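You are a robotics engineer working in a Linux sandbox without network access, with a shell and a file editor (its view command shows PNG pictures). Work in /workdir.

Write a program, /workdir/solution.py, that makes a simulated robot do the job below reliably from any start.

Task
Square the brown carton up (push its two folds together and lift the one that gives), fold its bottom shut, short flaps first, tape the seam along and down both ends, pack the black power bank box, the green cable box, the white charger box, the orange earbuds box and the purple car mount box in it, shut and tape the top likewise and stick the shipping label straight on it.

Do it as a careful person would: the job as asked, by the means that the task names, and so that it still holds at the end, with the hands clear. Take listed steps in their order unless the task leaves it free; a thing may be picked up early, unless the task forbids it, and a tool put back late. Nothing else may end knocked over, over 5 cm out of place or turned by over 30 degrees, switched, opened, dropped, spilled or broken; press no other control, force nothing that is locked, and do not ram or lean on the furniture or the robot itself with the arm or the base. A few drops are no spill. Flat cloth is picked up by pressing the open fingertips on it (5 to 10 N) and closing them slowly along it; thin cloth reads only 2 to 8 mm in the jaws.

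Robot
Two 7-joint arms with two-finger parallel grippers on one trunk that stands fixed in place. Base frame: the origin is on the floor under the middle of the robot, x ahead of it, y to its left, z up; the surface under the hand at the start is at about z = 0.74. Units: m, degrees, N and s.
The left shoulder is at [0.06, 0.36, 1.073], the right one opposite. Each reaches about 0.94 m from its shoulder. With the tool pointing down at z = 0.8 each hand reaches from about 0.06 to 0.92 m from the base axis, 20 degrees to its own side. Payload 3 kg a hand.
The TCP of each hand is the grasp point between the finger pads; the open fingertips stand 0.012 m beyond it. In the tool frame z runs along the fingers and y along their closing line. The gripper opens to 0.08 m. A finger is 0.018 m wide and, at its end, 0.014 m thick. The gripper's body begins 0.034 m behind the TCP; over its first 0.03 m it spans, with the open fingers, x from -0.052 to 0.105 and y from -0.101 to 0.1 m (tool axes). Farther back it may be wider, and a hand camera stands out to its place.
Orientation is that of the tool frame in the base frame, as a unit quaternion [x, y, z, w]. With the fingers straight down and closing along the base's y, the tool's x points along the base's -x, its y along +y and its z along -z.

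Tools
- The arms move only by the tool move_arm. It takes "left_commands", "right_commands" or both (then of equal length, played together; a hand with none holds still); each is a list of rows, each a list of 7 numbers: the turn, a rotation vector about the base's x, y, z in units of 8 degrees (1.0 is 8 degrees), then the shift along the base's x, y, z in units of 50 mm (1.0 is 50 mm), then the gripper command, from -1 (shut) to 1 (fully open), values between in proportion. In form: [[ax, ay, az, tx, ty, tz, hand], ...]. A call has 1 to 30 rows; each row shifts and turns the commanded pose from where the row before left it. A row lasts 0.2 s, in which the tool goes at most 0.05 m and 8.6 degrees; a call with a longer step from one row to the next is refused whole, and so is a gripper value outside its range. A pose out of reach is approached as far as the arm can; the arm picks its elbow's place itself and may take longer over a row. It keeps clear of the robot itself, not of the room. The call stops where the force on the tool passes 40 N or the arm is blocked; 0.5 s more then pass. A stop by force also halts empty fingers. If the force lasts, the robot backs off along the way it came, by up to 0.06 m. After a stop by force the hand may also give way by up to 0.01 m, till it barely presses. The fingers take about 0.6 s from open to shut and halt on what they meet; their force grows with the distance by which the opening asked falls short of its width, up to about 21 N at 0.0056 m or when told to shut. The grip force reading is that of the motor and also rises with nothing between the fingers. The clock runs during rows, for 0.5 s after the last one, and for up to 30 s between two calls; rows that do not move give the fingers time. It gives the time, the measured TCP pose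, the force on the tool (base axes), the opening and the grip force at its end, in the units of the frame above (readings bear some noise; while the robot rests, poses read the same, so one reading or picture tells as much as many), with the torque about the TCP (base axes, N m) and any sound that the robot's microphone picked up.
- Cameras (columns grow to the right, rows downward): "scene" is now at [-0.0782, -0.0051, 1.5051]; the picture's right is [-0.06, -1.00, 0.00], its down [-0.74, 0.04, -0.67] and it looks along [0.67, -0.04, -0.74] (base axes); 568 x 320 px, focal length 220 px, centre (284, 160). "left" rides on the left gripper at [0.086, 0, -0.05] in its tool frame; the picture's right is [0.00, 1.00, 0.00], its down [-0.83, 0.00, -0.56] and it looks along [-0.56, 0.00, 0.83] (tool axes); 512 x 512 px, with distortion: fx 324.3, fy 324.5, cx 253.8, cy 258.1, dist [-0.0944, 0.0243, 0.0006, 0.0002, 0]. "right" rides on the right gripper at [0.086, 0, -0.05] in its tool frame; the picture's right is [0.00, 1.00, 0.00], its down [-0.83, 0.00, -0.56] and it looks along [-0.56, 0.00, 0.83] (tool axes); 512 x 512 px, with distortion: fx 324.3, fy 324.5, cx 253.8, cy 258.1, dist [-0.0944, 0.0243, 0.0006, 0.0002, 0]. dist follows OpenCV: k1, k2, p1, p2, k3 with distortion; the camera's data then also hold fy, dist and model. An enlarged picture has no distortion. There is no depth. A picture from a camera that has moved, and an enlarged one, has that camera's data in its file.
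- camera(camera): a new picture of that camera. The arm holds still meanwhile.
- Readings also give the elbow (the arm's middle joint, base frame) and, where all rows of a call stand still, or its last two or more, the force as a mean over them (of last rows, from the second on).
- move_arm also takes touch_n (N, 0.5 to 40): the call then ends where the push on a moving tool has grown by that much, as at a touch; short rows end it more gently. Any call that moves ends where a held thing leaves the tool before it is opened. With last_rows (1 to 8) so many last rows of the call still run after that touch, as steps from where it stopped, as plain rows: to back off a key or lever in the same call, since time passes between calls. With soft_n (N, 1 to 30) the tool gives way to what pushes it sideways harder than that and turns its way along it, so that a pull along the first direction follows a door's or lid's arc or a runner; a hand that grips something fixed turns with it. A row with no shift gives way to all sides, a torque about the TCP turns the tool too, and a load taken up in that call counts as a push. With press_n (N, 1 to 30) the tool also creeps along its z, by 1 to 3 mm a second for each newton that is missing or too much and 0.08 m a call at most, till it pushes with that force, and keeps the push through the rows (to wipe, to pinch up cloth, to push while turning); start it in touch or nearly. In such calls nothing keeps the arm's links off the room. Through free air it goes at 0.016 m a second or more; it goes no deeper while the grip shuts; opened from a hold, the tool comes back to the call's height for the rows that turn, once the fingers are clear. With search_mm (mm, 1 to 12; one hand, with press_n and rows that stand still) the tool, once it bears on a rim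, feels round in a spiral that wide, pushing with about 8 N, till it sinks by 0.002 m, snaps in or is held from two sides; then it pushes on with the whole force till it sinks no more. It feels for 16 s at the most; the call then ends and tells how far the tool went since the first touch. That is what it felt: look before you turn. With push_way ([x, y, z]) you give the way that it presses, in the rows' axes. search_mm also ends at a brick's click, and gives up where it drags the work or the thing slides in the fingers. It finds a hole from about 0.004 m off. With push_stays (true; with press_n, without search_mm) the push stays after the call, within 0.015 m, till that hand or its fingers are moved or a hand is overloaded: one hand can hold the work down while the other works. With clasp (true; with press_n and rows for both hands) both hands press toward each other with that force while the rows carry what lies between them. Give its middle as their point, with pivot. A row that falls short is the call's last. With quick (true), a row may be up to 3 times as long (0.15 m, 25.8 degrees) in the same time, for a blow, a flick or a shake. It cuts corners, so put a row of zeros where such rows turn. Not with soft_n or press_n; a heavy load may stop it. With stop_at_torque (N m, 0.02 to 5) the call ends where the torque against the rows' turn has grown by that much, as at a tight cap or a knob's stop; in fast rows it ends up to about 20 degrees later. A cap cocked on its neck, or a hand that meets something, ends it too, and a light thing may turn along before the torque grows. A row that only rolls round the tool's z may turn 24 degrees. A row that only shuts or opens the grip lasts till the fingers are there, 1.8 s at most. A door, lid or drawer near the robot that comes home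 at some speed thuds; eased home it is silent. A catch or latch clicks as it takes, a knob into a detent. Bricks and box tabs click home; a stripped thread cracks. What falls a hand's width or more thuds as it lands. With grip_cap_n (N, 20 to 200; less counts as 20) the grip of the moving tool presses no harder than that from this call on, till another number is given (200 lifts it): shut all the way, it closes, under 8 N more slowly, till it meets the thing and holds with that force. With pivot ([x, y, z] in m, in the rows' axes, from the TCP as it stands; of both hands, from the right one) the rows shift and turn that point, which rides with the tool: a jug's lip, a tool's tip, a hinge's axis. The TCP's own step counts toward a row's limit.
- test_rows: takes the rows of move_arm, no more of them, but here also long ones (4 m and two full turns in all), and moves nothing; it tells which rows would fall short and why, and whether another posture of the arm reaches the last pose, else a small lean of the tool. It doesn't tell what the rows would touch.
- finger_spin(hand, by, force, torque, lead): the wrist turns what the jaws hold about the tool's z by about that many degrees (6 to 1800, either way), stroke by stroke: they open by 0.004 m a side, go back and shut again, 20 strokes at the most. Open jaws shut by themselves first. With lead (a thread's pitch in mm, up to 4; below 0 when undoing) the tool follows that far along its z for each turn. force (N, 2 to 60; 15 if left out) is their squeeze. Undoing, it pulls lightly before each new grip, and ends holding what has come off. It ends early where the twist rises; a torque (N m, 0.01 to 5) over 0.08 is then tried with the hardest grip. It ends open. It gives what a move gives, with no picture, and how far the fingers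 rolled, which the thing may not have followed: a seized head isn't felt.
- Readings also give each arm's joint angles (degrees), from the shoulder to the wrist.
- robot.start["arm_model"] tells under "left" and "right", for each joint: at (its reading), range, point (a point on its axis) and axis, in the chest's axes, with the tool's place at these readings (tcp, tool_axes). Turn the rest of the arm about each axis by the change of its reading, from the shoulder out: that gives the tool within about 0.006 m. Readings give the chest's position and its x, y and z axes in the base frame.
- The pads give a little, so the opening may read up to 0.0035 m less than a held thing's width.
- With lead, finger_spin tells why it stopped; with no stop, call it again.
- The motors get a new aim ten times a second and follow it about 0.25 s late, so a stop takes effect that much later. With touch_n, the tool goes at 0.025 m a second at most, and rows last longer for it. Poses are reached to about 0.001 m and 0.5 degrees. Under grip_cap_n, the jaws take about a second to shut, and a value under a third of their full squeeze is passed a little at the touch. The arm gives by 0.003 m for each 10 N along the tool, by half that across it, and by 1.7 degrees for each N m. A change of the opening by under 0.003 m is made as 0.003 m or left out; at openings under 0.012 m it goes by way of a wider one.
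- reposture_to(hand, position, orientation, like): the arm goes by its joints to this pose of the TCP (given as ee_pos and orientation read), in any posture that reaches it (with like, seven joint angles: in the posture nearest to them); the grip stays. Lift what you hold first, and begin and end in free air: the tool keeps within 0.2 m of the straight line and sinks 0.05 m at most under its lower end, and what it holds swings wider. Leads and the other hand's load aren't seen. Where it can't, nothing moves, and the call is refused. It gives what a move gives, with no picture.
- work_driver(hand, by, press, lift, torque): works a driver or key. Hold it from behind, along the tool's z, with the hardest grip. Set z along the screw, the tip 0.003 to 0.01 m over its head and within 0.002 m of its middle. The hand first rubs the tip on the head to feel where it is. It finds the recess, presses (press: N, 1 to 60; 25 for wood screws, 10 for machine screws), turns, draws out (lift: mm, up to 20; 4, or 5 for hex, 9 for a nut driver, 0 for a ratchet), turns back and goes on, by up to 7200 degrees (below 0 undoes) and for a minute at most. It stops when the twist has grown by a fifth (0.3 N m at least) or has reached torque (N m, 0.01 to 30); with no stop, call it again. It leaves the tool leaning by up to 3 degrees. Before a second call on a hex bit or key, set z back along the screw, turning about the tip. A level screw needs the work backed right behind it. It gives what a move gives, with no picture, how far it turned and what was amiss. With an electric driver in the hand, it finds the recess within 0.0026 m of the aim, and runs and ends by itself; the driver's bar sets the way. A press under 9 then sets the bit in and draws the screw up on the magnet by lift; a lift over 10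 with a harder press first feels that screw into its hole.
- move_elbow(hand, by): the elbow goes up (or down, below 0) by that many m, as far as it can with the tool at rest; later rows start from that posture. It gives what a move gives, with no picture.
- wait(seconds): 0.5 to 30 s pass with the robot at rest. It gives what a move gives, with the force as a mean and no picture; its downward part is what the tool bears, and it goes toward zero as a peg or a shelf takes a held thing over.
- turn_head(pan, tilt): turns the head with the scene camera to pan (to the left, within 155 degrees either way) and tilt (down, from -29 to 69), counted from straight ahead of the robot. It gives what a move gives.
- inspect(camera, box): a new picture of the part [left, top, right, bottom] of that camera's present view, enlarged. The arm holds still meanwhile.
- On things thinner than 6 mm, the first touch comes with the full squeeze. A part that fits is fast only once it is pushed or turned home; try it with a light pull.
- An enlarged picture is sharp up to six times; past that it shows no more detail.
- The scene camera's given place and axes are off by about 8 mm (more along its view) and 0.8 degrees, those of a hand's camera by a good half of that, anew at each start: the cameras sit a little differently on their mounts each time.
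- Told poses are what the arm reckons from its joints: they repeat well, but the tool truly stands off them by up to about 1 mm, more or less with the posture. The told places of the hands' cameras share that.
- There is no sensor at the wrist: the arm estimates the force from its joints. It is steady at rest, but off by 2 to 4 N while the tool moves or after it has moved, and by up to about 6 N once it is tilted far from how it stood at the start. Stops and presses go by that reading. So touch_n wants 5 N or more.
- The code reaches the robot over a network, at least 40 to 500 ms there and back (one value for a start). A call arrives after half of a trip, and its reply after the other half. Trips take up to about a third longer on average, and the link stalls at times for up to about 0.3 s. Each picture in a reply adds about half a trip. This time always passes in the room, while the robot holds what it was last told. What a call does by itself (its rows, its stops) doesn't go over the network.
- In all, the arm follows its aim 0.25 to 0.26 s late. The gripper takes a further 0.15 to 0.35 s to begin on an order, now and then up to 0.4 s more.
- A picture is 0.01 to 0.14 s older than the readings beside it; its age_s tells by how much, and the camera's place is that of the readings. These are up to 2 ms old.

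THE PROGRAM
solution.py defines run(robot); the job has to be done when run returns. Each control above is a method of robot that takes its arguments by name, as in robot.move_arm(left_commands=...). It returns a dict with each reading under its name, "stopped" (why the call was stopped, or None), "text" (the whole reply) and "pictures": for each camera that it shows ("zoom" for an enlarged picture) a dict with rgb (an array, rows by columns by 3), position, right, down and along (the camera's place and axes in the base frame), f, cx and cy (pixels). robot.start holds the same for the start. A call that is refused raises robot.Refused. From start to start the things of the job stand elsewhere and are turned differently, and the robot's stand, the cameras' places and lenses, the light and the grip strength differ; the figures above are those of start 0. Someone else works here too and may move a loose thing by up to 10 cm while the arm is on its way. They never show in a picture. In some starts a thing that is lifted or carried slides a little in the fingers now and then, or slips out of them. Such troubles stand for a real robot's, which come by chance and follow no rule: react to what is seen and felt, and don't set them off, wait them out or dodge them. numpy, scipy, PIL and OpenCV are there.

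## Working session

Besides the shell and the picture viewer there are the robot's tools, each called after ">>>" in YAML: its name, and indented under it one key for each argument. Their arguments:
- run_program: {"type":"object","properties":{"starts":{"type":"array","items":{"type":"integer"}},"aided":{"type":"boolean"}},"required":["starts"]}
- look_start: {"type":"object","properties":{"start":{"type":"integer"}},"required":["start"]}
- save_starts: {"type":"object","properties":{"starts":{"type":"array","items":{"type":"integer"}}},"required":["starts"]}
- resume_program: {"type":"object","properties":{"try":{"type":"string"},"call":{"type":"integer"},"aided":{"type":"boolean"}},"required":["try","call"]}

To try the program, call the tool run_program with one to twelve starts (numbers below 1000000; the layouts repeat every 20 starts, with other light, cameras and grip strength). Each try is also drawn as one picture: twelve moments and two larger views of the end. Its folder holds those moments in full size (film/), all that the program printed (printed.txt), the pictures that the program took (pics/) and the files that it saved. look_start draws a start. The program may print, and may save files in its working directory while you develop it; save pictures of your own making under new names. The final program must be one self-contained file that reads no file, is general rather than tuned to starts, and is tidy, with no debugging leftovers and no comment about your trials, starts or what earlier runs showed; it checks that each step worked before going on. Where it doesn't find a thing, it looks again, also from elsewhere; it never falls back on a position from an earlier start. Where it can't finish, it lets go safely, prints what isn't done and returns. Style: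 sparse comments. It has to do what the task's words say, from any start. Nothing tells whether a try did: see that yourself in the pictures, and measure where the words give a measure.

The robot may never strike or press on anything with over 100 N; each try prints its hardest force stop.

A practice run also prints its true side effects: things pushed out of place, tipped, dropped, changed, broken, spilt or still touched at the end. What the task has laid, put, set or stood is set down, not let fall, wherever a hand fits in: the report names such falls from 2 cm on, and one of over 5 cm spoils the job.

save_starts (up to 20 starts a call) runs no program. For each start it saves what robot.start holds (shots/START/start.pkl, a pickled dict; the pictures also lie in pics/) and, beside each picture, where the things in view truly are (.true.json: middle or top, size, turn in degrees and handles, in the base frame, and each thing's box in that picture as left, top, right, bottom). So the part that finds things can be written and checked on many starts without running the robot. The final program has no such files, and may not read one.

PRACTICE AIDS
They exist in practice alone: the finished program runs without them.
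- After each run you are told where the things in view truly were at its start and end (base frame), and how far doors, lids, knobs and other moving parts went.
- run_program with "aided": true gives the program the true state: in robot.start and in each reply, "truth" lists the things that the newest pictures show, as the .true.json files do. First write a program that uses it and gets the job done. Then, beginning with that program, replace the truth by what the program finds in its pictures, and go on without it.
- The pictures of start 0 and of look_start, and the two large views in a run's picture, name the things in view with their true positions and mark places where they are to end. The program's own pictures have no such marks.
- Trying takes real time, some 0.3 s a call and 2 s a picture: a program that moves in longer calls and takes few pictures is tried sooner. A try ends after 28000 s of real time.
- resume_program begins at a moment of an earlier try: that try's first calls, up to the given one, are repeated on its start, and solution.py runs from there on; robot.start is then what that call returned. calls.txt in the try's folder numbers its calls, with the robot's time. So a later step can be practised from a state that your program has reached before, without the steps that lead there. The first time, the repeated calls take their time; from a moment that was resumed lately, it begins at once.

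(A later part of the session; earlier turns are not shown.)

```bash
cd /workdir; for i in 164 165 166 167 168 169 170 171 172 173 174 175; do echo "== $i"; grep "DRILL slip right\|   gun \|drill end\|held thing left" runs/096_start$i/log.txt | grep -v "left hand" | cut -c1-200 | awk '!s[$0]++' | head -14; done
```

```text
== 164
   gun [0.681, -0.235, 0.769] 10 roll 0 0.75 ([0.68, -0.235, 0.769], [[0.591, -0.268, 0.769]], 0)
   gun [0.687, -0.233, 0.769] 11 roll 0 0.77 ([0.686, -0.233, 0.769], [[0.598, -0.268, 0.769]], 0)
   gun [0.687, -0.232, 0.769] 11 roll 0 0.73 ([0.686, -0.233, 0.769], [[0.598, -0.268, 0.769]], 0)
   !! DRILL slip right [ 0.654 -0.236  0.899] 0.0
   gun [0.684, -0.23, 0.769] -27 roll 0 0.83 ([0.683, -0.23, 0.769], [[0.592, -0.203, 0.769]], 0)
   gun [0.683, -0.23, 0.769] -27 roll 0 0.81 ([0.683, -0.23, 0.769], [[0.592, -0.203, 0.769]], 0)
   gun [0.672, -0.25, 0.769] -11 roll 0 0.8 ([0.671, -0.25, 0.769], [[0.576, -0.25, 0.769]], 0)
   gun [0.671, -0.25, 0.769] -11 roll 0 0.77 ([0.671, -0.25, 0.769], [[0.576, -0.25, 0.769]], 0)
   gun [0.693, -0.248, 0.769] 6 roll 0 0.8 ([0.693, -0.249, 0.769], [[0.601, -0.275, 0.769]], 0)
   !! drill end take tape [0.693,-0.248] 6 s0.80 err [0,1] -0.4 t0 [0.018 4.633]
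   gun [0.693, -0.248, 0.769] 6 roll 0 0.75 ([0.693, -0.249, 0.769], [[0.601, -0.275, 0.769]], 0)
   !! DRILL slip right [ 0.656 -0.239  0.913] 0.0
   gun [0.667, -0.233, 0.769] -27 roll 0 0.81 ([0.667, -0.232, 0.769], [[0.576, -0.205, 0.769]], 0)
   gun [0.667, -0.232, 0.769] -27 roll 0 0.82 ([0.667, -0.232, 0.769], [[0.576, -0.205, 0.769]], 0)
== 165
   gun [0.522, -0.319, 0.769] 5 roll 0 0.75 ([0.523, -0.318, 0.769], [[0.431, -0.345, 0.769]], 0)
   gun [0.52, -0.323, 0.769] 6 roll 0 0.77 ([0.521, -0.322, 0.769], [[0.429, -0.348, 0.769]], 0)
   gun [0.519, -0.323, 0.769] 5 roll 0 0.74 ([0.521, -0.322, 0.769], [[0.429, -0.348, 0.769]], 0)
   !! DRILL slip right [ 0.522 -0.322  0.898] 0.0
   gun [0.527, -0.319, 0.769] -32 roll 0 0.81 ([0.528, -0.319, 0.769], [[0.439, -0.284, 0.769]], 0)
   gun [0.527, -0.319, 0.769] -32 roll 0 0.8 ([0.528, -0.319, 0.769], [[0.439, -0.284, 0.769]], 0)
   gun [0.52, -0.322, 0.769] 6 roll 0 0.76 ([0.521, -0.321, 0.769], [[0.43, -0.347, 0.769]], 0)
   !! drill end take tape [0.52,-0.322] 6 s0.76 err [-1,-1] -0.3 t0 [0.003 0.155]
   gun [0.52, -0.322, 0.769] 6 roll 0 0.77 ([0.521, -0.321, 0.769], [[0.43, -0.347, 0.769]], 0)
   !! DRILL slip right [ 0.377 -0.197  1.043] 0.0256
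   gun [0.551, -0.318, 0.769] 5 roll 0 0.76 ([0.552, -0.317, 0.769], [[0.46, -0.343, 0.769]], 0)
   gun [0.55, -0.317, 0.769] 6 roll 0 0.75 ([0.552, -0.317, 0.769], [[0.46, -0.343, 0.769]], 0)
   gun [0.52, -0.318, 0.769] 3 roll 0 0.76 ([0.521, -0.317, 0.769], [[0.429, -0.34, 0.769]], 0)
   !! drill end back tape [0.52,-0.318] 3 s0.76 err [-1,-1] 0.2 t0 [1.000e-03 2.605e+00]
== 166
   gun [0.695, -0.22, 0.769] 10 roll 0 0.76 ([0.695, -0.22, 0.769], [[0.606, -0.254, 0.769]], 0)
   gun [0.698, -0.216, 0.769] 8 roll 0 0.79 ([0.699, -0.217, 0.769], [[0.608, -0.246, 0.769]], 0)
   gun [0.698, -0.216, 0.769] 7 roll 0 0.78 ([0.699, -0.217, 0.769], [[0.608, -0.246, 0.769]], 0)
   extra {'stopped': 'stopped in row 6 (right hand): the held thing left the tool; the commanded pose is now the measured one'}
   !! take_gun Stuck('stopped in row 6 (right hand): the held thing left the tool; the commanded pose is now the measured one') 
   gun [0.696, -0.221, 0.769] 5 roll 0 0.78 ([0.696, -0.221, 0.769], [[0.605, -0.248, 0.769]], 0)
   !! DRILL slip right [ 0.653 -0.209  0.937] 0.0
   gun [0.621, -0.212, 0.787] -44 roll 90 0.7 ([0.621, -0.212, 0.787], [[0.555, -0.149, 0.759]], 86)
   gun [0.618, -0.214, 0.785] -45 roll 90 0.7 None
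   gun [0.619, -0.215, 0.786] -45 roll 90 0.65 ([0.618, -0.215, 0.786], [[0.554, -0.151, 0.758]], 90)
   gun [0.619, -0.215, 0.785] -45 roll 90 0.73 ([0.618, -0.215, 0.786], [[0.554, -0.15, 0.758]], 90)
   gun [0.619, -0.215, 0.785] -45 roll 90 0.66 ([0.618, -0.215, 0.786], [[0.554, -0.15, 0.758]], 90)
   gun [0.619, -0.214, 0.785] -45 roll 90 0.71 ([0.619, -0.214, 0.786], [[0.555, -0.15, 0.758]], 90)
   gun [0.619, -0.214, 0.785] -45 roll 90 0.67 ([0.619, -0.214, 0.786], [[0.555, -0.15, 0.758]], 90)
== 167
   gun [0.64, -0.303, 0.769] 8 roll 0 0.74 ([0.639, -0.301, 0.769], [[0.549, -0.331, 0.769]], 0)
   gun [0.651, -0.309, 0.769] 9 roll 0 0.78 ([0.65, -0.307, 0.769], [[0.56, -0.339, 0.769]], 0)
   gun [0.651, -0.309, 0.769] 9 roll 0 0.74 ([0.65, -0.307, 0.769], [[0.56, -0.339, 0.769]], 0)
   !! DRILL slip right [ 0.64  -0.296  0.928] 0.0
   gun [0.671, -0.275, 0.769] -61 roll 0 0.77 ([0.669, -0.272, 0.769], [[0.609, -0.199, 0.769]], 0)
   gun [0.669, -0.273, 0.769] -61 roll 0 0.78 ([0.669, -0.272, 0.769], [[0.609, -0.199, 0.769]], 0)
   gun [0.651, -0.307, 0.769] 15 roll 0 0.77 ([0.65, -0.305, 0.769], [[0.564, -0.346, 0.769]], 0)
   !! drill end take tape [0.651,-0.307] 15 s0.77 err [1,-2] 0.1 t0 [0.011 6.917]
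   gun [0.651, -0.307, 0.769] 15 roll 0 0.72 ([0.65, -0.305, 0.769], [[0.564, -0.346, 0.769]], 0)
   !! DRILL slip right [ 0.808 -0.196  0.977] 0.0
   gun [0.711, -0.167, 0.789] 165 roll -90 0.69 None
   gun [0.709, -0.166, 0.795] 165 roll -90 0.75 ([0.709, -0.166, 0.795], [[0.801, -0.191, 0.791]], 90)
   gun [0.701, -0.165, 0.8] 165 roll -90 0.69 ([0.709, -0.166, 0.795], [[0.801, -0.191, 0.791]], 90)
   gun [0.708, -0.167, 0.794] 164 roll -90 0.74 ([0.708, -0.167, 0.795], [[0.8, -0.193, 0.79]], 90)
== 168
   gun [0.592, -0.333, 0.769] 11 roll 0 0.71 ([0.593, -0.332, 0.769], [[0.504, -0.366, 0.769]], 0)
   gun [0.592, -0.338, 0.769] 9 roll 0 0.77 ([0.592, -0.337, 0.769], [[0.503, -0.369, 0.769]], 0)
   gun [0.592, -0.338, 0.769] 9 roll 0 0.71 ([0.592, -0.337, 0.769], [[0.503, -0.369, 0.769]], 0)
   !! DRILL slip right [ 0.753 -0.205  0.978] 0.0
   gun [0.672, -0.187, 0.802] 156 roll -90 0.64 None
   gun [0.662, -0.183, 0.805] 158 roll -90 0.65 ([0.672, -0.186, 0.798], [[0.759, -0.223, 0.802]], 90)
   gun [0.662, -0.183, 0.804] 157 roll -90 0.63 ([0.672, -0.187, 0.798], [[0.759, -0.223, 0.802]], 90)
   gun [0.672, -0.186, 0.796] 157 roll -90 0.7 ([0.672, -0.187, 0.798], [[0.759, -0.224, 0.802]], 90)
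   gun [0.664, -0.184, 0.804] 157 roll -90 0.64 ([0.672, -0.187, 0.798], [[0.759, -0.224, 0.802]], 90)
   gun [0.672, -0.186, 0.795] 157 roll -90 0.7 ([0.672, -0.187, 0.798], [[0.759, -0.225, 0.802]], 90)
   gun [0.67, -0.186, 0.802] 157 roll -90 0.65 ([0.672, -0.187, 0.798], [[0.759, -0.225, 0.802]], 90)
   gun [0.672, -0.187, 0.796] 156 roll -90 0.69 ([0.672, -0.188, 0.798], [[0.759, -0.226, 0.801]], 90)
   gun [0.664, -0.185, 0.803] 156 roll -90 0.64 ([0.672, -0.188, 0.798], [[0.759, -0.226, 0.801]], 90)
   gun [0.672, -0.187, 0.796] 156 roll -90 0.7 ([0.672, -0.188, 0.798], [[0.759, -0.226, 0.801]], 90)
== 169
   gun [0.567, -0.194, 0.769] 5 roll 0 0.79 ([0.568, -0.194, 0.769], [[0.476, -0.22, 0.769]], 0)
   gun [0.572, -0.2, 0.769] 0 roll 0 0.81 ([0.572, -0.2, 0.769], [[0.479, -0.217, 0.769]], 0)
   gun [0.572, -0.2, 0.769] -1 roll 0 0.78 ([0.572, -0.2, 0.769], [[0.479, -0.217, 0.769]], 0)
   !! DRILL slip right [ 0.717 -0.139  0.976] 0.0
   gun [0.614, -0.062, 0.788] 175 roll -90 0.74 None
   gun [0.616, -0.062, 0.792] 175 roll -90 0.69 ([0.616, -0.063, 0.789], [[0.709, -0.072, 0.772]], 90)
   gun [0.612, -0.062, 0.791] 175 roll -90 0.68 ([0.616, -0.063, 0.789], [[0.709, -0.071, 0.772]], 90)
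   gun [0.613, -0.063, 0.79] 175 roll -90 0.75 ([0.616, -0.063, 0.789], [[0.709, -0.073, 0.772]], 90)
   gun [0.611, -0.063, 0.791] 174 roll -90 0.67 ([0.616, -0.063, 0.789], [[0.709, -0.073, 0.772]], 90)
   gun [0.613, -0.064, 0.79] 173 roll -90 0.76 ([0.616, -0.064, 0.789], [[0.709, -0.075, 0.772]], 90)
   gun [0.613, -0.064, 0.79] 173 roll -90 0.68 ([0.616, -0.064, 0.789], [[0.709, -0.075, 0.772]], 90)
   gun [0.613, -0.064, 0.79] 173 roll -90 0.76 ([0.616, -0.065, 0.789], [[0.708, -0.076, 0.772]], 90)
   gun [0.612, -0.064, 0.791] 173 roll -90 0.68 ([0.616, -0.065, 0.789], [[0.708, -0.076, 0.772]], 90)
   gun [0.613, -0.064, 0.79] 173 roll -90 0.76 ([0.615, -0.065, 0.789], [[0.708, -0.077, 0.772]], 90)
== 170
   gun [0.532, -0.336, 0.769] 7 roll 0 0.71 ([0.531, -0.335, 0.769], [[0.44, -0.363, 0.769]], 0)
   gun [0.54, -0.34, 0.769] 12 roll 0 0.75 ([0.54, -0.34, 0.769], [[0.452, -0.376, 0.769]], 0)
   gun [0.54, -0.34, 0.769] 12 roll 0 0.71 ([0.54, -0.34, 0.769], [[0.452, -0.376, 0.769]], 0)
   !! DRILL slip right [ 0.539 -0.343  0.898] 0.0
   gun [0.554, -0.346, 0.769] -29 roll 0 0.78 ([0.555, -0.345, 0.769], [[0.464, -0.315, 0.769]], 0)
   gun [0.533, -0.347, 0.769] 4 roll 0 0.76 ([0.533, -0.346, 0.769], [[0.441, -0.368, 0.769]], 0)
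   !! drill end take tape [0.533,-0.347] 4 s0.76 err [0,-1] 0.7 t0 [0.01  3.453]
   gun [0.534, -0.347, 0.769] 3 roll 0 0.72 ([0.533, -0.346, 0.769], [[0.441, -0.368, 0.769]], 0)
== 171
   gun [0.629, -0.285, 0.769] 10 roll 0 0.74 ([0.63, -0.285, 0.769], [[0.541, -0.318, 0.769]], 0)
   gun [0.636, -0.292, 0.769] 14 roll 0 0.76 ([0.637, -0.292, 0.769], [[0.55, -0.331, 0.769]], 0)
   gun [0.636, -0.292, 0.769] 14 roll 0 0.73 ([0.637, -0.292, 0.769], [[0.55, -0.331, 0.769]], 0)
   !! DRILL slip right [ 0.648 -0.265  0.963] 0.0318
   gun [0.491, -0.309, 0.783] 1 roll -90 0.67 ([0.489, -0.308, 0.781], [[0.402, -0.309, 0.743]], 90)
   gun [0.493, -0.309, 0.781] 0 roll -90 0.64 ([0.489, -0.308, 0.781], [[0.402, -0.309, 0.743]], 90)
   gun [0.488, -0.307, 0.783] 2 roll -90 0.67 ([0.489, -0.308, 0.781], [[0.402, -0.309, 0.743]], 90)
   gun [0.489, -0.308, 0.781] 2 roll -90 0.73 ([0.489, -0.308, 0.781], [[0.402, -0.31, 0.743]], 90)
   gun [0.489, -0.308, 0.783] 2 roll -90 0.66 ([0.489, -0.308, 0.781], [[0.402, -0.31, 0.743]], 90)
   gun [0.489, -0.309, 0.781] 2 roll -90 0.72 ([0.489, -0.308, 0.781], [[0.402, -0.312, 0.743]], 90)
   gun [0.489, -0.308, 0.783] 3 roll -90 0.66 ([0.489, -0.308, 0.781], [[0.402, -0.312, 0.743]], 90)
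   gun [0.49, -0.309, 0.781] 3 roll -90 0.74 ([0.49, -0.309, 0.781], [[0.403, -0.313, 0.743]], 90)
   gun [0.489, -0.309, 0.783] 3 roll -90 0.66 ([0.49, -0.309, 0.781], [[0.403, -0.313, 0.743]], 90)
   gun [0.49, -0.31, 0.781] 3 roll -90 0.73 ([0.49, -0.309, 0.781], [[0.403, -0.314, 0.743]], 90)
== 172
   gun [0.522, -0.262, 0.769] 8 roll 0 0.72 ([0.523, -0.262, 0.769], [[0.433, -0.291, 0.769]], 0)
   gun [0.528, -0.271, 0.769] 13 roll 0 0.77 ([0.529, -0.271, 0.769], [[0.442, -0.308, 0.769]], 0)
   gun [0.528, -0.272, 0.769] 13 roll 0 0.71 ([0.529, -0.271, 0.769], [[0.442, -0.308, 0.769]], 0)
   !! DRILL slip right [ 0.687 -0.194  0.976] 0.0
   gun [0.578, -0.16, 0.803] 163 roll -90 0.69 ([0.56, -0.156, 0.827], [[0.607, -0.171, 0.908]], 90)
   gun [0.632, -0.121, 0.804] -159 roll -90 0.67 ([0.633, -0.12, 0.802], [[0.721, -0.087, 0.819]], 90)
   gun [0.633, -0.121, 0.802] -159 roll -90 0.64 ([0.633, -0.12, 0.802], [[0.721, -0.087, 0.819]], 90)
   gun [0.636, -0.12, 0.802] -159 roll -90 0.64 ([0.634, -0.12, 0.802], [[0.721, -0.087, 0.819]], 90)
   gun [0.633, -0.121, 0.803] -159 roll -90 0.65 ([0.634, -0.12, 0.802], [[0.721, -0.087, 0.819]], 90)
   gun [0.636, -0.12, 0.802] -158 roll -90 0.64 ([0.634, -0.12, 0.802], [[0.721, -0.087, 0.819]], 90)
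   gun [0.633, -0.121, 0.803] -159 roll -90 0.65 ([0.634, -0.12, 0.802], [[0.721, -0.086, 0.819]], 90)
   gun [0.636, -0.12, 0.802] -158 roll -90 0.64 ([0.634, -0.12, 0.802], [[0.721, -0.086, 0.819]], 90)
   gun [0.634, -0.121, 0.802] -159 roll -90 0.65 ([0.634, -0.12, 0.802], [[0.721, -0.086, 0.818]], 90)
   gun [0.633, -0.121, 0.802] -159 roll -90 0.66 ([0.634, -0.12, 0.802], [[0.722, -0.087, 0.818]], 90)
== 173
   gun [0.484, -0.321, 0.769] 8 roll 0 0.73 ([0.485, -0.319, 0.769], [[0.395, -0.35, 0.769]], 0)
   gun [0.485, -0.325, 0.769] 9 roll 0 0.77 ([0.487, -0.324, 0.769], [[0.397, -0.355, 0.769]], 0)
   gun [0.486, -0.326, 0.769] 9 roll 0 0.73 ([0.487, -0.324, 0.769], [[0.397, -0.355, 0.769]], 0)
   !! DRILL slip right [ 0.556 -0.303  0.95 ] 0.0329
   extra {'stopped': 'stopped in row 3 (right hand): the held thing left the tool; the commanded pose is now the measured one'}
   gun [0.653, -0.405, 0.79] 152 roll -90 0.67 None
   gun [0.653, -0.405, 0.791] 152 roll -90 0.66 ([0.654, -0.404, 0.789], [[0.736, -0.448, 0.772]], 90)
   gun [0.65, -0.404, 0.793] 151 roll -90 0.67 ([0.653, -0.405, 0.789], [[0.735, -0.449, 0.772]], 90)
   gun [0.654, -0.406, 0.791] 151 roll -90 0.69 ([0.653, -0.405, 0.789], [[0.735, -0.449, 0.772]], 90)
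   gun [0.65, -0.404, 0.79] 151 roll -90 0.68 ([0.653, -0.405, 0.789], [[0.735, -0.449, 0.772]], 90)
   gun [0.648, -0.403, 0.792] 151 roll -90 0.69 ([0.653, -0.405, 0.789], [[0.735, -0.449, 0.772]], 90)
   gun [0.652, -0.404, 0.792] 152 roll -90 0.68 ([0.653, -0.405, 0.789], [[0.735, -0.449, 0.772]], 90)
   gun [0.653, -0.406, 0.792] 151 roll -90 0.68 ([0.653, -0.405, 0.789], [[0.735, -0.449, 0.772]], 90)
   gun [0.654, -0.405, 0.789] 152 roll -90 0.67 ([0.654, -0.404, 0.789], [[0.736, -0.448, 0.772]], 90)
== 174
   gun [0.57, -0.192, 0.769] 6 roll 0 0.79 ([0.57, -0.191, 0.769], [[0.479, -0.219, 0.769]], 0)
   gun [0.576, -0.196, 0.769] 11 roll 0 0.75 ([0.577, -0.196, 0.769], [[0.489, -0.231, 0.769]], 0)
   gun [0.576, -0.197, 0.769] 11 roll 0 0.74 ([0.577, -0.196, 0.769], [[0.489, -0.231, 0.769]], 0)
   !! DRILL slip right [ 0.61  -0.176  0.951] 0.0
   gun [0.582, -0.156, 0.769] -36 roll 0 0.77 ([0.583, -0.155, 0.769], [[0.497, -0.114, 0.769]], 0)
   gun [0.581, -0.156, 0.769] -36 roll 0 0.79 ([0.583, -0.155, 0.769], [[0.497, -0.114, 0.769]], 0)
   gun [0.569, -0.198, 0.769] 3 roll 0 0.8 ([0.57, -0.197, 0.769], [[0.478, -0.22, 0.769]], 0)
   !! drill end take tape [0.569,-0.198] 3 s0.80 err [-1,-1] 0.3 t0 [0.006 3.048]
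   gun [0.569, -0.198, 0.769] 3 roll 0 0.79 ([0.57, -0.197, 0.769], [[0.478, -0.22, 0.769]], 0)
   !! DRILL slip right [ 0.582 -0.19   0.92 ] 0.0
   gun [0.562, -0.185, 0.769] -29 roll 0 0.79 ([0.563, -0.184, 0.769], [[0.473, -0.153, 0.769]], 0)
   gun [0.561, -0.184, 0.769] -29 roll 0 0.78 ([0.563, -0.184, 0.769], [[0.473, -0.153, 0.769]], 0)
   gun [0.57, -0.197, 0.769] 9 roll 0 0.78 ([0.572, -0.197, 0.769], [[0.482, -0.228, 0.769]], 0)
   !! drill end take tape [0.57,-0.197] 9 s0.78 err [-2,0] -0.1 t0 [0.005 2.556]
== 175
   gun [0.633, -0.175, 0.769] 7 roll 0 0.79 ([0.633, -0.176, 0.769], [[0.543, -0.206, 0.769]], 0)
   gun [0.639, -0.178, 0.769] 8 roll 0 0.81 ([0.639, -0.179, 0.769], [[0.549, -0.21, 0.769]], 0)
   gun [0.639, -0.179, 0.769] 8 roll 0 0.78 ([0.639, -0.179, 0.769], [[0.549, -0.21, 0.769]], 0)
   extra {'stopped': 'stopped in row 19 (right hand): the held thing left the tool; the commanded pose is now the measured one'}
   !! DRILL slip right [ 0.642 -0.16   0.944] 0.0
   gun [0.593, -0.148, 0.769] -14 roll 0 0.79 ([0.593, -0.149, 0.769], [[0.499, -0.142, 0.769]], 0)
   gun [0.592, -0.148, 0.769] -14 roll 0 0.81 ([0.593, -0.149, 0.769], [[0.499, -0.142, 0.769]], 0)
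   gun [0.631, -0.179, 0.769] 6 roll 0 0.8 ([0.632, -0.179, 0.769], [[0.541, -0.206, 0.769]], 0)
   !! drill end take tape [0.631,-0.179] 6 s0.80 err [-1,0] -0.3 t0 [0.004 2.054]
   gun [0.632, -0.179, 0.769] 5 roll 0 0.79 ([0.632, -0.179, 0.769], [[0.541, -0.206, 0.769]], 0)
   !! DRILL slip right [ 0.554 -0.162  0.924] 0.0
   gun [0.526, -0.169, 0.769] -4 roll 0 0.81 ([0.526, -0.169, 0.769], [[0.431, -0.18, 0.769]], 0)
   gun [0.525, -0.169, 0.769] -4 roll 0 0.81 ([0.526, -0.169, 0.769], [[0.431, -0.18, 0.769]], 0)
   gun [0.638, -0.187, 0.769] 4 roll 0 0.83 ([0.638, -0.187, 0.769], [[0.546, -0.211, 0.769]], 0)
```

```bash
cd /workdir; for r in 092_start103 092_start110 093_start128 096_start166 096_start175; do echo "== $r"; grep -n -B7 -A3 "(right hand): the held thing left" runs/$r/log.txt | grep -v "saw\|still\|   gun\|!! take" | cut -c1-190 | head -24; done
```

```text
== 092_start103
338-#356 t627 seize:908 | r [0.567,-0.399,0.82] e[0,-1,0] 0d F[-0.1,-1.1,-1.5] g55.2 
339-#357 t629 feel:277 | r [0.567,-0.398,0.77] e[0,0,0] 0d F[0.1,-1.0,0.6] g55.2 
341-#360 t632 seize:910 | r [0.568,-0.398,0.773] e[1,0,3] 1d F[-1.5,-0.3,6.8] g23.2 N32.4 
342-#361 t634 lift_gun:1112 | r [0.567,-0.398,0.85] e[0,0,0] 0d F[0.0,0.6,-4.9] g22.0 
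343-#362 t640 carry:1103 | r [0.644,-0.351,0.965] e[0,-1,0] 0d F[0.8,2.1,-4.7] g22.0 N32.9 q[-37,12,29,132,104,47,26] 
344-   held [-35.0, -16.5, 2.7] -14.7 true [-35.1, -16.8, 1.2] -14.8
345:   extra {'stopped': 'stopped in row 13 (right hand): the held thing left the tool; the commanded pose is now the measured one'}
346-#365 t643 carry:1103 | r [0.742,-0.283,0.962] e[-1,1,0] 0d F[0.2,0.1,3.3] g0.0 N25.7 q[-37,46,32,104,91,74,78] 
348-#366 t645 feel:277 | r [0.73,-0.31,0.957] e[0,0,0] 0d F[0.1,0.3,3.9] g0.0 
349-#368 t653 park:260 | r [0.421,-0.38,1.129] e[1,0,-1] 0d F[-0.6,-2.9,4.0] g0.0 q[-35,-40,26,143,17,75,-19] 
350-#369 repose right [-12, -36, 8, 144, 5, 72, -8] [-12, -36, 8, 144, 5, 72, -8] None
== 092_start110
351-#367 t629 carry:1103 | r [0.682,-0.236,0.964] e[0,1,-1] 0d F[1.1,-0.1,0.4] g22.0 N29.0 q[-36,36,32,120,104,76,68] 
352-   held [-33.8, -16.5, 0.7] -17.0 true [-35.6, -16.8, 1.2] -17.8
353-===== tape_far_end  #369 22:17:35
354-   extra {'stopped': 'stopped in row 5 (right hand): the arm was blocked; the commanded pose is now the measured one'}
355-#370 t631 tape_far_end:1181 | r [0.686,-0.217,0.905] e[-33,-117,20] 0d F[-1.9,-1.9,-1.6] g22.0 N29.1 q[-32,46,30,115,103,76,63] 
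356-   !! tape_far_end Stuck('stopped in row 5 (right hand): the arm was blocked; the commanded pose is now the measured one') 
357-===== stow_gun  #370 22:17:43
358:   extra {'stopped': 'stopped in row 29 (right hand): the held thing left the tool; the commanded pose is now the measured one'}
359-#371 t638 carry:1103 | r [0.513,-0.354,0.86] e[11,6,3] 9d F[-1.4,1.0,1.4] g0.0 N21.4 q[-13,8,14,144,-8,31,8] 
360-#372 t639 feel:277 | r [0.515,-0.353,0.89] e[0,0,0] 0d F[-1.3,0.1,1.1] g0.0 
361-#373 t642 park:260 | r [0.42,-0.38,1.13] e[0,0,0] 0d F[-0.3,1.0,1.6] g0.0 q[-12,-36,7,144,4,72,-7] 
--
444-#462 t801 park:260 | r [0.42,-0.38,1.13] e[0,0,0] 0d F[-0.9,0.1,-0.4] g49.9 q[-12,-36,8,144,5,72,-7] 
445-#463 t805 seize:905 | r [0.506,-0.37,0.848] e[-1,0,0] 0d F[0.5,-0.3,-0.9] g55.0 q[-14,11,14,142,-23,37,10] 
447-#466 t806 seize:908 | r [0.507,-0.37,0.82] e[0,0,0] 0d F[-0.9,-0.2,1.0] g55.0 
448-#467 t809 feel:277 | r [0.507,-0.371,0.77] e[0,0,0] 0d F[-0.2,-0.5,1.0] g55.0 
450-#470 t811 seize:910 | r [0.507,-0.37,0.772] e[0,0,2] 1d F[-1.9,0.7,5.7] g23.8 N28.8 
451:   extra {'stopped': 'stopped in row 6 (right hand): the held thing left the tool; the commanded pose is now the measured one'}
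452-#471 t812 lift_gun:1112 | r [0.507,-0.37,0.834] e[0,0,-16] 2d F[-0.8,-0.1,-0.1] g0.0 q[-19,14,18,142,-14,35,0] 
454-#472 t814 feel:277 | r [0.511,-0.368,0.863] e[0,0,0] 0d F[-0.2,0.0,-1.0] g0.0 
455-#473 t817 park:260 | r [0.42,-0.38,1.13] e[0,0,0] 0d F[0.0,-0.1,-0.2] g0.0 q[-20,-37,14,144,9,73,-11] 
456-===== take_gun  #473 22:27:00
== 093_start128
433-#431 t911 tape_near_end:1340 | r [0.401,0.07,0.951] e[-3,-1,0] 2d F[-7.2,-0.7,1.5] g25.1 snap
434-      mark [-0.1138, -0.06, -90.0, -39.0, -12.0, 0.0] M0.8 tw10.0 snap 
435-#432 t914 tape_near_end:1342 | r [0.39,0.07,1.058] e[0,-1,1] 0d F[1.3,0.5,0.0] g25.1 N25.7 q[-33,7,68,144,115,76,-15] 
436-===== stow_gun  #432 23:45:42
437-#433 t915 feel:277 | r [0.389,0.07,1.072] e[-1,0,-1] 0d F[-0.4,-0.1,-1.3] g25.1 
438-#434 t916 return_gun:1236 | r [0.389,0.07,1.073] e[-1,0,0] 0d F[-2.5,-0.9,-0.8] g25.1 N26.0 
439-#435 t918 return_gun:1237 | r [0.487,-0.082,1.102] e[0,0,-1] 0d F[-1.1,-0.5,-0.9] g24.7 
440:   extra {'stopped': 'stopped in row 18 (right hand): the held thing left the tool; the commanded pose is now the measured one'}
441-   !! #436 heard thud
442-#436 t923 carry:1145 | r [0.545,-0.343,0.87] e[-4,15,11] 6d F[-3.9,0.0,3.3] g0.0 N20.8 q[-37,14,38,138,-19,34,9] thud
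443-#437 t925 feel:277 | r [0.546,-0.342,0.9] e[0,0,0] 0d F[-5.2,-1.9,3.8] g0.0 
== 096_start166
200-#191 t408 seize:991 | r [0.666,-0.237,0.848] e[-1,0,0] 1d F[1.0,-0.8,1.1] g55.0 q[-2,36,17,102,-22,57,20] 
203-#194 t411 seize:994 | r [0.667,-0.237,0.821] e[0,0,1] 0d F[-0.9,0.9,-0.3] g55.0 
204-#195 t414 feel:278 | r [0.668,-0.237,0.77] e[1,-1,0] 0d F[-1.3,0.7,-1.2] g55.0 
206-#198 t417 seize:998 | r [0.668,-0.236,0.772] e[1,0,2] 0d F[-2.4,1.6,1.7] g24.0 N22.3 
207:   extra {'stopped': 'stopped in row 6 (right hand): the held thing left the tool; the commanded pose is now the measured one'}
208-#199 t420 lift_gun:1247 | r [0.668,-0.236,0.828] e[1,0,-22] 3d F[-1.8,1.1,-2.0] g0.0 q[-7,38,21,103,-19,52,17] 
210-===== start_over  #199 03:32:36
211-#200 t422 feel:278 | r [0.672,-0.234,0.858] e[0,0,0] 0d F[-0.5,0.7,-2.0] g0.0 
212-#201 t425 park:261 | r [0.419,-0.38,1.129] e[-1,0,-1] 0d F[-0.6,0.9,-1.9] g0.0 q[-17,-37,12,144,7,73,-10] 
== 096_start175
197-#190 t447 seize:994 | r [0.609,-0.2,0.82] e[0,0,0] 0d F[-0.8,0.9,0.4] g54.9 
198-#191 t450 feel:278 | r [0.609,-0.2,0.77] e[0,0,0] 0d F[-0.2,-0.1,0.7] g54.9 
200-#194 t454 seize:998 | r [0.61,-0.199,0.773] e[1,1,3] 1d F[1.2,1.6,4.7] g23.7 N28.3 
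201-#195 t457 lift_gun:1247 | r [0.61,-0.2,0.849] e[1,-1,-1] 1d F[-2.0,2.6,-3.7] g21.9 
202:   extra {'stopped': 'stopped in row 19 (right hand): the held thing left the tool; the commanded pose is now the measured one'}
203-   !! DRILL slip right [ 0.642 -0.16   0.944] 0.0
204-#198 t466 carry:1201 | r [0.642,-0.16,0.944] e[-7,-9,-22] 27d F[-0.9,0.1,0.1] g0.0 N22.1 q[-42,29,59,125,91,23,15] 
```

```bash
cd /workdir; grep -n "DRILL slip right" -A45 runs/096_start166/log.txt | cut -c1-210 | head -60
```

```text
244:   !! DRILL slip right [ 0.653 -0.209  0.937] 0.0
245-#241 t506 carry:1201 | r [0.653,-0.209,0.937] e[5,-13,-28] 42d F[-1.0,-1.8,-4.3] g0.0 N16.5 q[-51,35,61,124,54,29,31] 
246-   !! take_gun Stuck('drill') 
247-===== start_over  #241 03:35:23
248-#242 t508 feel:278 | r [0.646,-0.232,0.953] e[0,0,-1] 0d F[-0.9,-1.9,-4.0] g0.0 
249-#243 t512 park:261 | r [0.42,-0.38,1.13] e[0,0,0] 0d F[0.0,-0.4,-1.2] g0.0 q[-54,-49,40,142,30,81,-31] 
250-#244 repose right [-12, -36, 8, 144, 5, 72, -8] [-12, -36, 8, 144, 5, 72, -8] None
251-#245 t517 park:261 | r [0.42,-0.38,1.13] e[0,0,0] 0d F[0.0,-0.1,0.1] g0.0 q[-12,-36,8,144,5,72,-8] 
252-   carton [0.584,0.025] -8.9 flaps [89,92,87,91] looks 3 err [-3,1] 0.1 true [90,90,90,90] 
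253-===== take_gun  #248 03:35:51
254-#249 t520 park:261 | r [0.421,-0.38,1.13] e[1,0,0] 0d F[0.4,-0.1,-0.4] g0.0 q[-12,-36,8,144,4,72,-7] 
255-#250 t524 seize:991 | r [0.669,-0.236,0.866] e[5,4,18] 2d F[3.5,2.5,32.6] g54.1 q[-2,34,18,102,-20,57,21] 
256-   saw tape [0.621,-0.212] -44 s0.70 err [0,0] -0.1 t86 !! moved 0.077 94
257-   gun [0.621, -0.212, 0.787] -44 roll 90 0.7 ([0.621, -0.212, 0.787], [[0.555, -0.149, 0.759]], 86)
258-#254 t533 seize:991 | r [0.545,-0.147,0.829] e[-5,-3,-17] 2d F[-3.9,-3.2,-35.4] g54.7 q[-6,25,25,128,16,34,46] 
259-   saw tape [0.621,-0.212] -44 s0.54 err [3,3] 0.9 t90 
260-#258 t540 scan:843 | r [0.545,-0.147,1.0] e[0,-1,0] 0d F[0.7,-0.7,0.8] g54.7 
261-#259 t544 tour:799 | r [0.381,-0.451,1.15] e[1,-1,0] 0d F[0.7,1.1,0.9] g54.7 q[-16,-42,1,145,0,77,-16] 
262-#262 t550 tour:799 | r [0.55,-0.299,1.08] e[0,1,-1] 0d F[-0.2,-0.8,3.1] g54.7 q[1,-6,14,125,-24,70,-65] 
263-#264 t554 tour:799 | r [0.5,-0.301,1.08] e[0,-1,0] 0d F[-0.3,0.2,-4.2] g54.7 q[0,-24,4,146,15,48,-50] 
264-#266 t558 tour:799 | r [0.521,-0.299,1.08] e[1,1,0] 0d F[0.2,-0.4,1.5] g54.7 q[-4,1,11,114,2,90,6] 
265-   gun [0.618, -0.214, 0.785] -45 roll 90 0.7 None
266-#268 t570 seize:991 | r [0.57,-0.166,0.848] e[0,0,0] 0d F[0.3,0.8,0.1] g54.7 q[6,21,15,129,-24,31,86] 
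267-   saw tape [0.619,-0.215] -45 s0.65 err [1,0] -0.1 t90 
268-   gun [0.619, -0.215, 0.786] -45 roll 90 0.65 ([0.618, -0.215, 0.786], [[0.554, -0.151, 0.758]], 90)
269-#272 t577 seize:994 | r [0.572,-0.168,0.822] e[0,0,0] 0d F[-0.3,-0.3,1.7] g54.7 
270-#273 t580 feel:278 | r [0.572,-0.168,0.772] e[0,0,0] 0d F[-1.0,-1.3,1.4] g54.7 
271-   still tape [0.619,-0.215] -45 s0.65 err [1,0] -0.1 t90 
272-#276 t583 seize:998 | r [0.571,-0.168,0.772] e[0,0,0] 0d F[-1.4,-1.4,2.0] g33.9 N22.3 
273-#277 t585 seize:1002 | r [0.571,-0.168,0.772] e[0,0,0] 0d F[-0.7,-1.3,1.1] g54.9 
274-#278 t586 seize:1003 | r [0.571,-0.167,0.85] e[0,0,0] 0d F[-0.2,1.1,1.6] g54.9 
275-   !! take_gun Stuck('the hand does not get round the tape gun') 
276-===== stow_gun  #278 03:38:17
277-#279 t588 feel:278 | r [0.569,-0.166,0.88] e[0,-1,0] 0d F[-1.6,0.3,0.3] g54.9 
278-#280 t592 park:261 | r [0.42,-0.38,1.13] e[0,0,0] 0d F[0.3,0.0,-0.1] g54.9 q[1,-36,-4,144,-2,72,-1] 
279-   saw tape [0.619,-0.215] -45 s0.73 err [1,0] -0.1 t90 
280-   gun [0.619, -0.215, 0.785] -45 roll 90 0.73 ([0.618, -0.215, 0.786], [[0.554, -0.15, 0.758]], 90)
281-#283 t598 seize:991 | r [0.572,-0.168,0.849] e[0,0,1] 0d F[-0.8,0.7,0.8] g54.9 q[4,21,17,128,-24,32,85] 
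282-   saw tape [0.619,-0.215] -45 s0.66 err [1,0] -0.0 t90 
283-   gun [0.619, -0.215, 0.785] -45 roll 90 0.66 ([0.618, -0.215, 0.786], [[0.554, -0.15, 0.758]], 90)
284-#287 t605 seize:994 | r [0.572,-0.168,0.821] e[0,0,0] 0d F[0.0,-1.3,0.1] g54.9 
285-#288 t608 feel:278 | r [0.572,-0.168,0.771] e[1,0,0] 0d F[0.6,0.0,1.1] g54.9 
286-   still tape [0.619,-0.215] -45 s0.66 err [1,0] -0.0 t90 
287-#291 t611 seize:998 | r [0.572,-0.168,0.771] e[1,0,0] 0d F[0.7,-0.1,3.8] g34.0 N22.0 
288-#292 t613 seize:1002 | r [0.572,-0.168,0.771] e[0,-1,0] 0d F[0.6,0.4,1.3] g55.0 
289-#293 t615 seize:1003 | r [0.572,-0.168,0.849] e[0,0,0] 0d F[0.8,-1.6,0.3] g55.0 
```

```bash
cd /workdir; for i in 167 171; do echo == $i; awk '/DRILL slip right/{n++} n>='$([ $i = 167 ] && echo 2 || echo 1) runs/096_start$i/log.txt | head -34 | cut -c1-250; done
```

```text
== 167
   !! DRILL slip right [ 0.808 -0.196  0.977] 0.0
#252 t513 carry:1201 | r [0.808,-0.196,0.977] e[0,1,1] 0d F[2.1,0.0,4.0] g0.0 N22.4 q[-26,55,35,84,82,67,90] 
   !! take_gun Stuck('drill') 
===== start_over  #252 03:35:35
#253 t515 feel:278 | r [0.8,-0.226,0.973] e[0,-1,-1] 0d F[2.6,0.1,3.5] g0.0 
#254 t522 park:261 | r [0.42,-0.381,1.129] e[0,-1,-1] 0d F[-0.4,3.1,2.3] g0.0 q[-32,-40,24,144,16,74,-18] 
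#255 repose right [-13, -36, 8, 144, 5, 72, -8] [-13, -36, 8, 144, 5, 72, -8] None
#256 t525 park:261 | r [0.42,-0.38,1.13] e[0,0,0] 0d F[-0.2,0.0,0.6] g0.0 q[-13,-36,8,144,5,72,-8] 
   carton [0.55,-0.01] -9.8 flaps [89,90,84,86] looks 3 err [-2,-1] 0.2 true [90,90,90,90] 
===== take_gun  #259 03:36:06
#260 t528 park:261 | r [0.42,-0.38,1.13] e[0,0,0] 0d F[-0.1,-1.1,-0.2] g0.0 q[-13,-36,8,144,5,72,-8] 
#261 t533 seize:991 | r [0.624,-0.331,0.848] e[0,0,0] 0d F[0.6,1.3,0.5] g55.0 q[-8,26,13,118,-24,46,9] 
   saw tape [0.711,-0.167] 165 s0.69 !! moved 0.154 145
   gun [0.711, -0.167, 0.789] 165 roll -90 0.69 None
   extra {'right hand out of reach, approached as far as the arm can': 'row 9 (row 9: the arm is stretched; short by 0.008 m and 1.0 degrees)'}
#265 t541 seize:991 | r [0.772,-0.19,0.95] e[-6,-5,92] 1d F[1.5,-0.7,0.8] g55.0 q[6,67,15,28,-4,103,28] 
   !! take_gun Stuck('row 9 (row 9: the arm is stretched; short by 0.008 m and 1.0 degrees)') 
===== start_over  #265 03:36:43
   extra {'right hand out of reach, approached as far as the arm can': 'row 1 (row 1: the arm is stretched; short by 0.007 m and 0.0 degrees)'}
#266 t542 feel:278 | r [0.772,-0.191,0.953] e[-10,2,-25] 0d F[0.4,-0.1,0.2] g55.0 q[6,67,15,28,-4,104,28] 
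   extra {'right hand out of reach, approached as far as the arm can': 'row 1 (row 1: the arm is stretched; short by 0.024 m and 0.0 degrees)'}
#267 t543 park:261 | r [0.769,-0.191,0.966] e[349,189,-164] 25d F[0.7,-0.8,1.0] g55.0 q[7,63,12,33,0,102,28] 
   extra {'right hand out of reach, approached as far as the arm can': 'row 2 (row 2: the arm is stretched; short by 0.01 m and 0.0 degrees)'}
#268 t545 feel:278 | r [0.768,-0.191,0.977] e[-1,0,-103] 0d F[1.1,-2.2,-0.5] g55.0 q[7,64,12,30,0,104,28] 
#269 repose right [-12, -36, 8, 144, 5, 72, -8] [-12, -36, 7, 144, 4, 72, -7] None
#270 t551 park:261 | r [0.42,-0.38,1.13] e[0,0,0] 0d F[0.6,0.4,-0.2] g55.0 q[-11,-36,7,144,4,72,-7] 
   carton [0.55,-0.011] -9.8 flaps [93,89,83,87] looks 3 err [-2,-1] 0.2 true [90,90,90,90] 
===== take_gun  #273 03:37:11
#274 t554 park:261 | r [0.42,-0.38,1.129] e[1,0,-1] 1d F[0.5,0.3,0.4] g55.0 q[-11,-36,7,144,4,72,-8] 
   extra {'right hand out of reach, approached as far as the arm can': 'row 13 (row 13: the arm is stretched; short by 0.008 m and 0.0 degrees)'}
#275 t558 seize:991 | r [0.771,-0.188,0.954] e[-7,-3,96] 0d F[-0.5,-1.3,0.4] g55.0 q[7,68,14,26,-2,104,29] 
   !! take_gun Stuck('row 13 (row 13: the arm is stretched; short by 0.008 m and 0.0 degrees)') 
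===== stow_gun  #275 03:37:21
   extra {'right hand out of reach, approached as far as the arm can': 'row 1 (row 1: the arm is stretched; short by 0.007 m and 0.0 degrees)'}
== 171
   !! DRILL slip right [ 0.648 -0.265  0.963] 0.0318
#197 t365 carry:1201 | r [0.648,-0.265,0.963] e[0,-4,-2] 8d F[6.8,1.7,0.3] g31.8 N27.0 q[-38,15,42,130,106,37,21] 
   !! take_gun Stuck('drill') 
===== start_over  #197 03:31:21
#198 t368 feel:278 | r [0.629,-0.284,0.972] e[-1,2,-3] 2d F[4.7,2.2,-5.9] g21.9 
#199 t373 park:261 | r [0.418,-0.378,1.127] e[-2,2,-3] 2d F[0.8,-0.2,-6.1] g21.9 q[-44,-43,33,143,22,78,-22] 
#200 repose right [-12, -36, 8, 144, 5, 73, -6] [-13, -36, 8, 144, 5, 73, -6] None
#201 t376 park:261 | r [0.42,-0.38,1.13] e[0,0,0] 0d F[-0.4,0.5,-1.7] g21.9 q[-12,-36,8,144,5,72,-8] 
   carton [0.55,-0.0] -9.7 flaps [93,93,89,86] looks 3 err [-3,0] 0.3 true [90,90,90,90] 
===== take_gun  #204 03:31:48
#205 t379 park:261 | r [0.42,-0.38,1.13] e[0,0,0] 0d F[0.0,0.1,0.0] g21.9 q[-12,-36,8,144,5,72,-8] 
   !! #206 heard thud
#206 t382 seize:991 | r [0.608,-0.317,0.848] e[-1,0,0] 0d F[-0.3,-1.1,6.4] g54.9 q[-7,24,14,121,-24,46,11] thud
   saw tape [0.491,-0.309] 1 s0.67 err [2,-1] -0.2 t90 !! moved 0.147 96
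   gun [0.491, -0.309, 0.783] 1 roll -90 0.67 ([0.489, -0.308, 0.781], [[0.402, -0.309, 0.743]], 90)
#211 t395 seize:991 | r [0.423,-0.31,0.846] e[1,0,0] 0d F[0.8,2.1,1.4] g54.9 q[7,5,-2,149,-164,1,-12] 
   saw tape [0.493,-0.309] 0 s0.64 err [4,-1] -0.6 t90 
   gun [0.493, -0.309, 0.781] 0 roll -90 0.64 ([0.489, -0.308, 0.781], [[0.402, -0.309, 0.743]], 90)
   extra {'right hand out of reach, approached as far as the arm can': 'row 22 (row 22: joint 6, 7 at its end (1 is at the shoulder); short by 0.001 m and 6.0 degrees)'}
#215 t406 seize:991 | r [0.421,-0.311,0.949] e[0,-1,105] 43d F[-0.1,-0.1,-2.6] g54.9 q[-80,-16,81,138,-155,-33,118] 
   !! take_gun Stuck('row 22 (row 22: joint 6, 7 at its end (1 is at the shoulder); short by 0.001 m and 6.0 degrees)') 
===== start_over  #215 03:32:59
   extra {'right hand out of reach, approached as far as the arm can': 'row 1 (row 1: joint 6, 7 at its end (1 is at the shoulder); short by 0.007 m and 0.0 degrees)'}
#216 t407 feel:278 | r [0.42,-0.31,0.951] e[7,0,-26] 0d F[0.0,-0.5,-3.5] g54.9 q[-78,-16,78,139,-155,-33,118] 
   extra {'right hand out of reach, approached as far as the arm can': 'row 1 (row 1: joint 6, 7 at its end (1 is at the shoulder); short by 0.034 m and 0.0 degrees)'}
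#217 t408 park:261 | r [0.42,-0.31,0.953] e[0,70,-177] 46d F[0.2,0.0,-4.3] g54.9 q[-77,-16,77,139,-154,-33,118] 
   extra {'right hand out of reach, approached as far as the arm can': 'row 1 (row 1: joint 6, 7 at its end (1 is at the shoulder); short by 0.01 m and 0.0 degrees)'}
#218 t409 feel:278 | r [0.42,-0.31,0.955] e[0,0,-125] 1d F[0.5,0.3,-3.7] g54.9 q[-75,-16,75,139,-154,-33,118] 
#219 repose right [-12, -36, 8, 144, 5, 72, -8] [-12, -36, 8, 144, 5, 72, -7] None
#220 t415 park:261 | r [0.42,-0.381,1.13] e[0,-1,0] 0d F[-0.3,1.5,0.7] g54.9 q[-12,-36,7,144,4,72,-8] 
   carton [0.55,-0.0] -9.7 flaps [93,93,89,89] looks 3 err [-3,0] 0.3 true [90,90,90,90] 
===== take_gun  #223 03:33:20
#224 t418 park:261 | r [0.42,-0.38,1.129] e[0,0,-1] 0d F[0.0,-0.7,0.6] g54.9 q[-12,-36,7,144,5,72,-8] 
#225 t421 seize:991 | r [0.421,-0.309,0.845] e[0,0,1] 0d F[0.1,-0.7,0.9] g54.9 q[-11,-1,20,167,1,6,7] 
```

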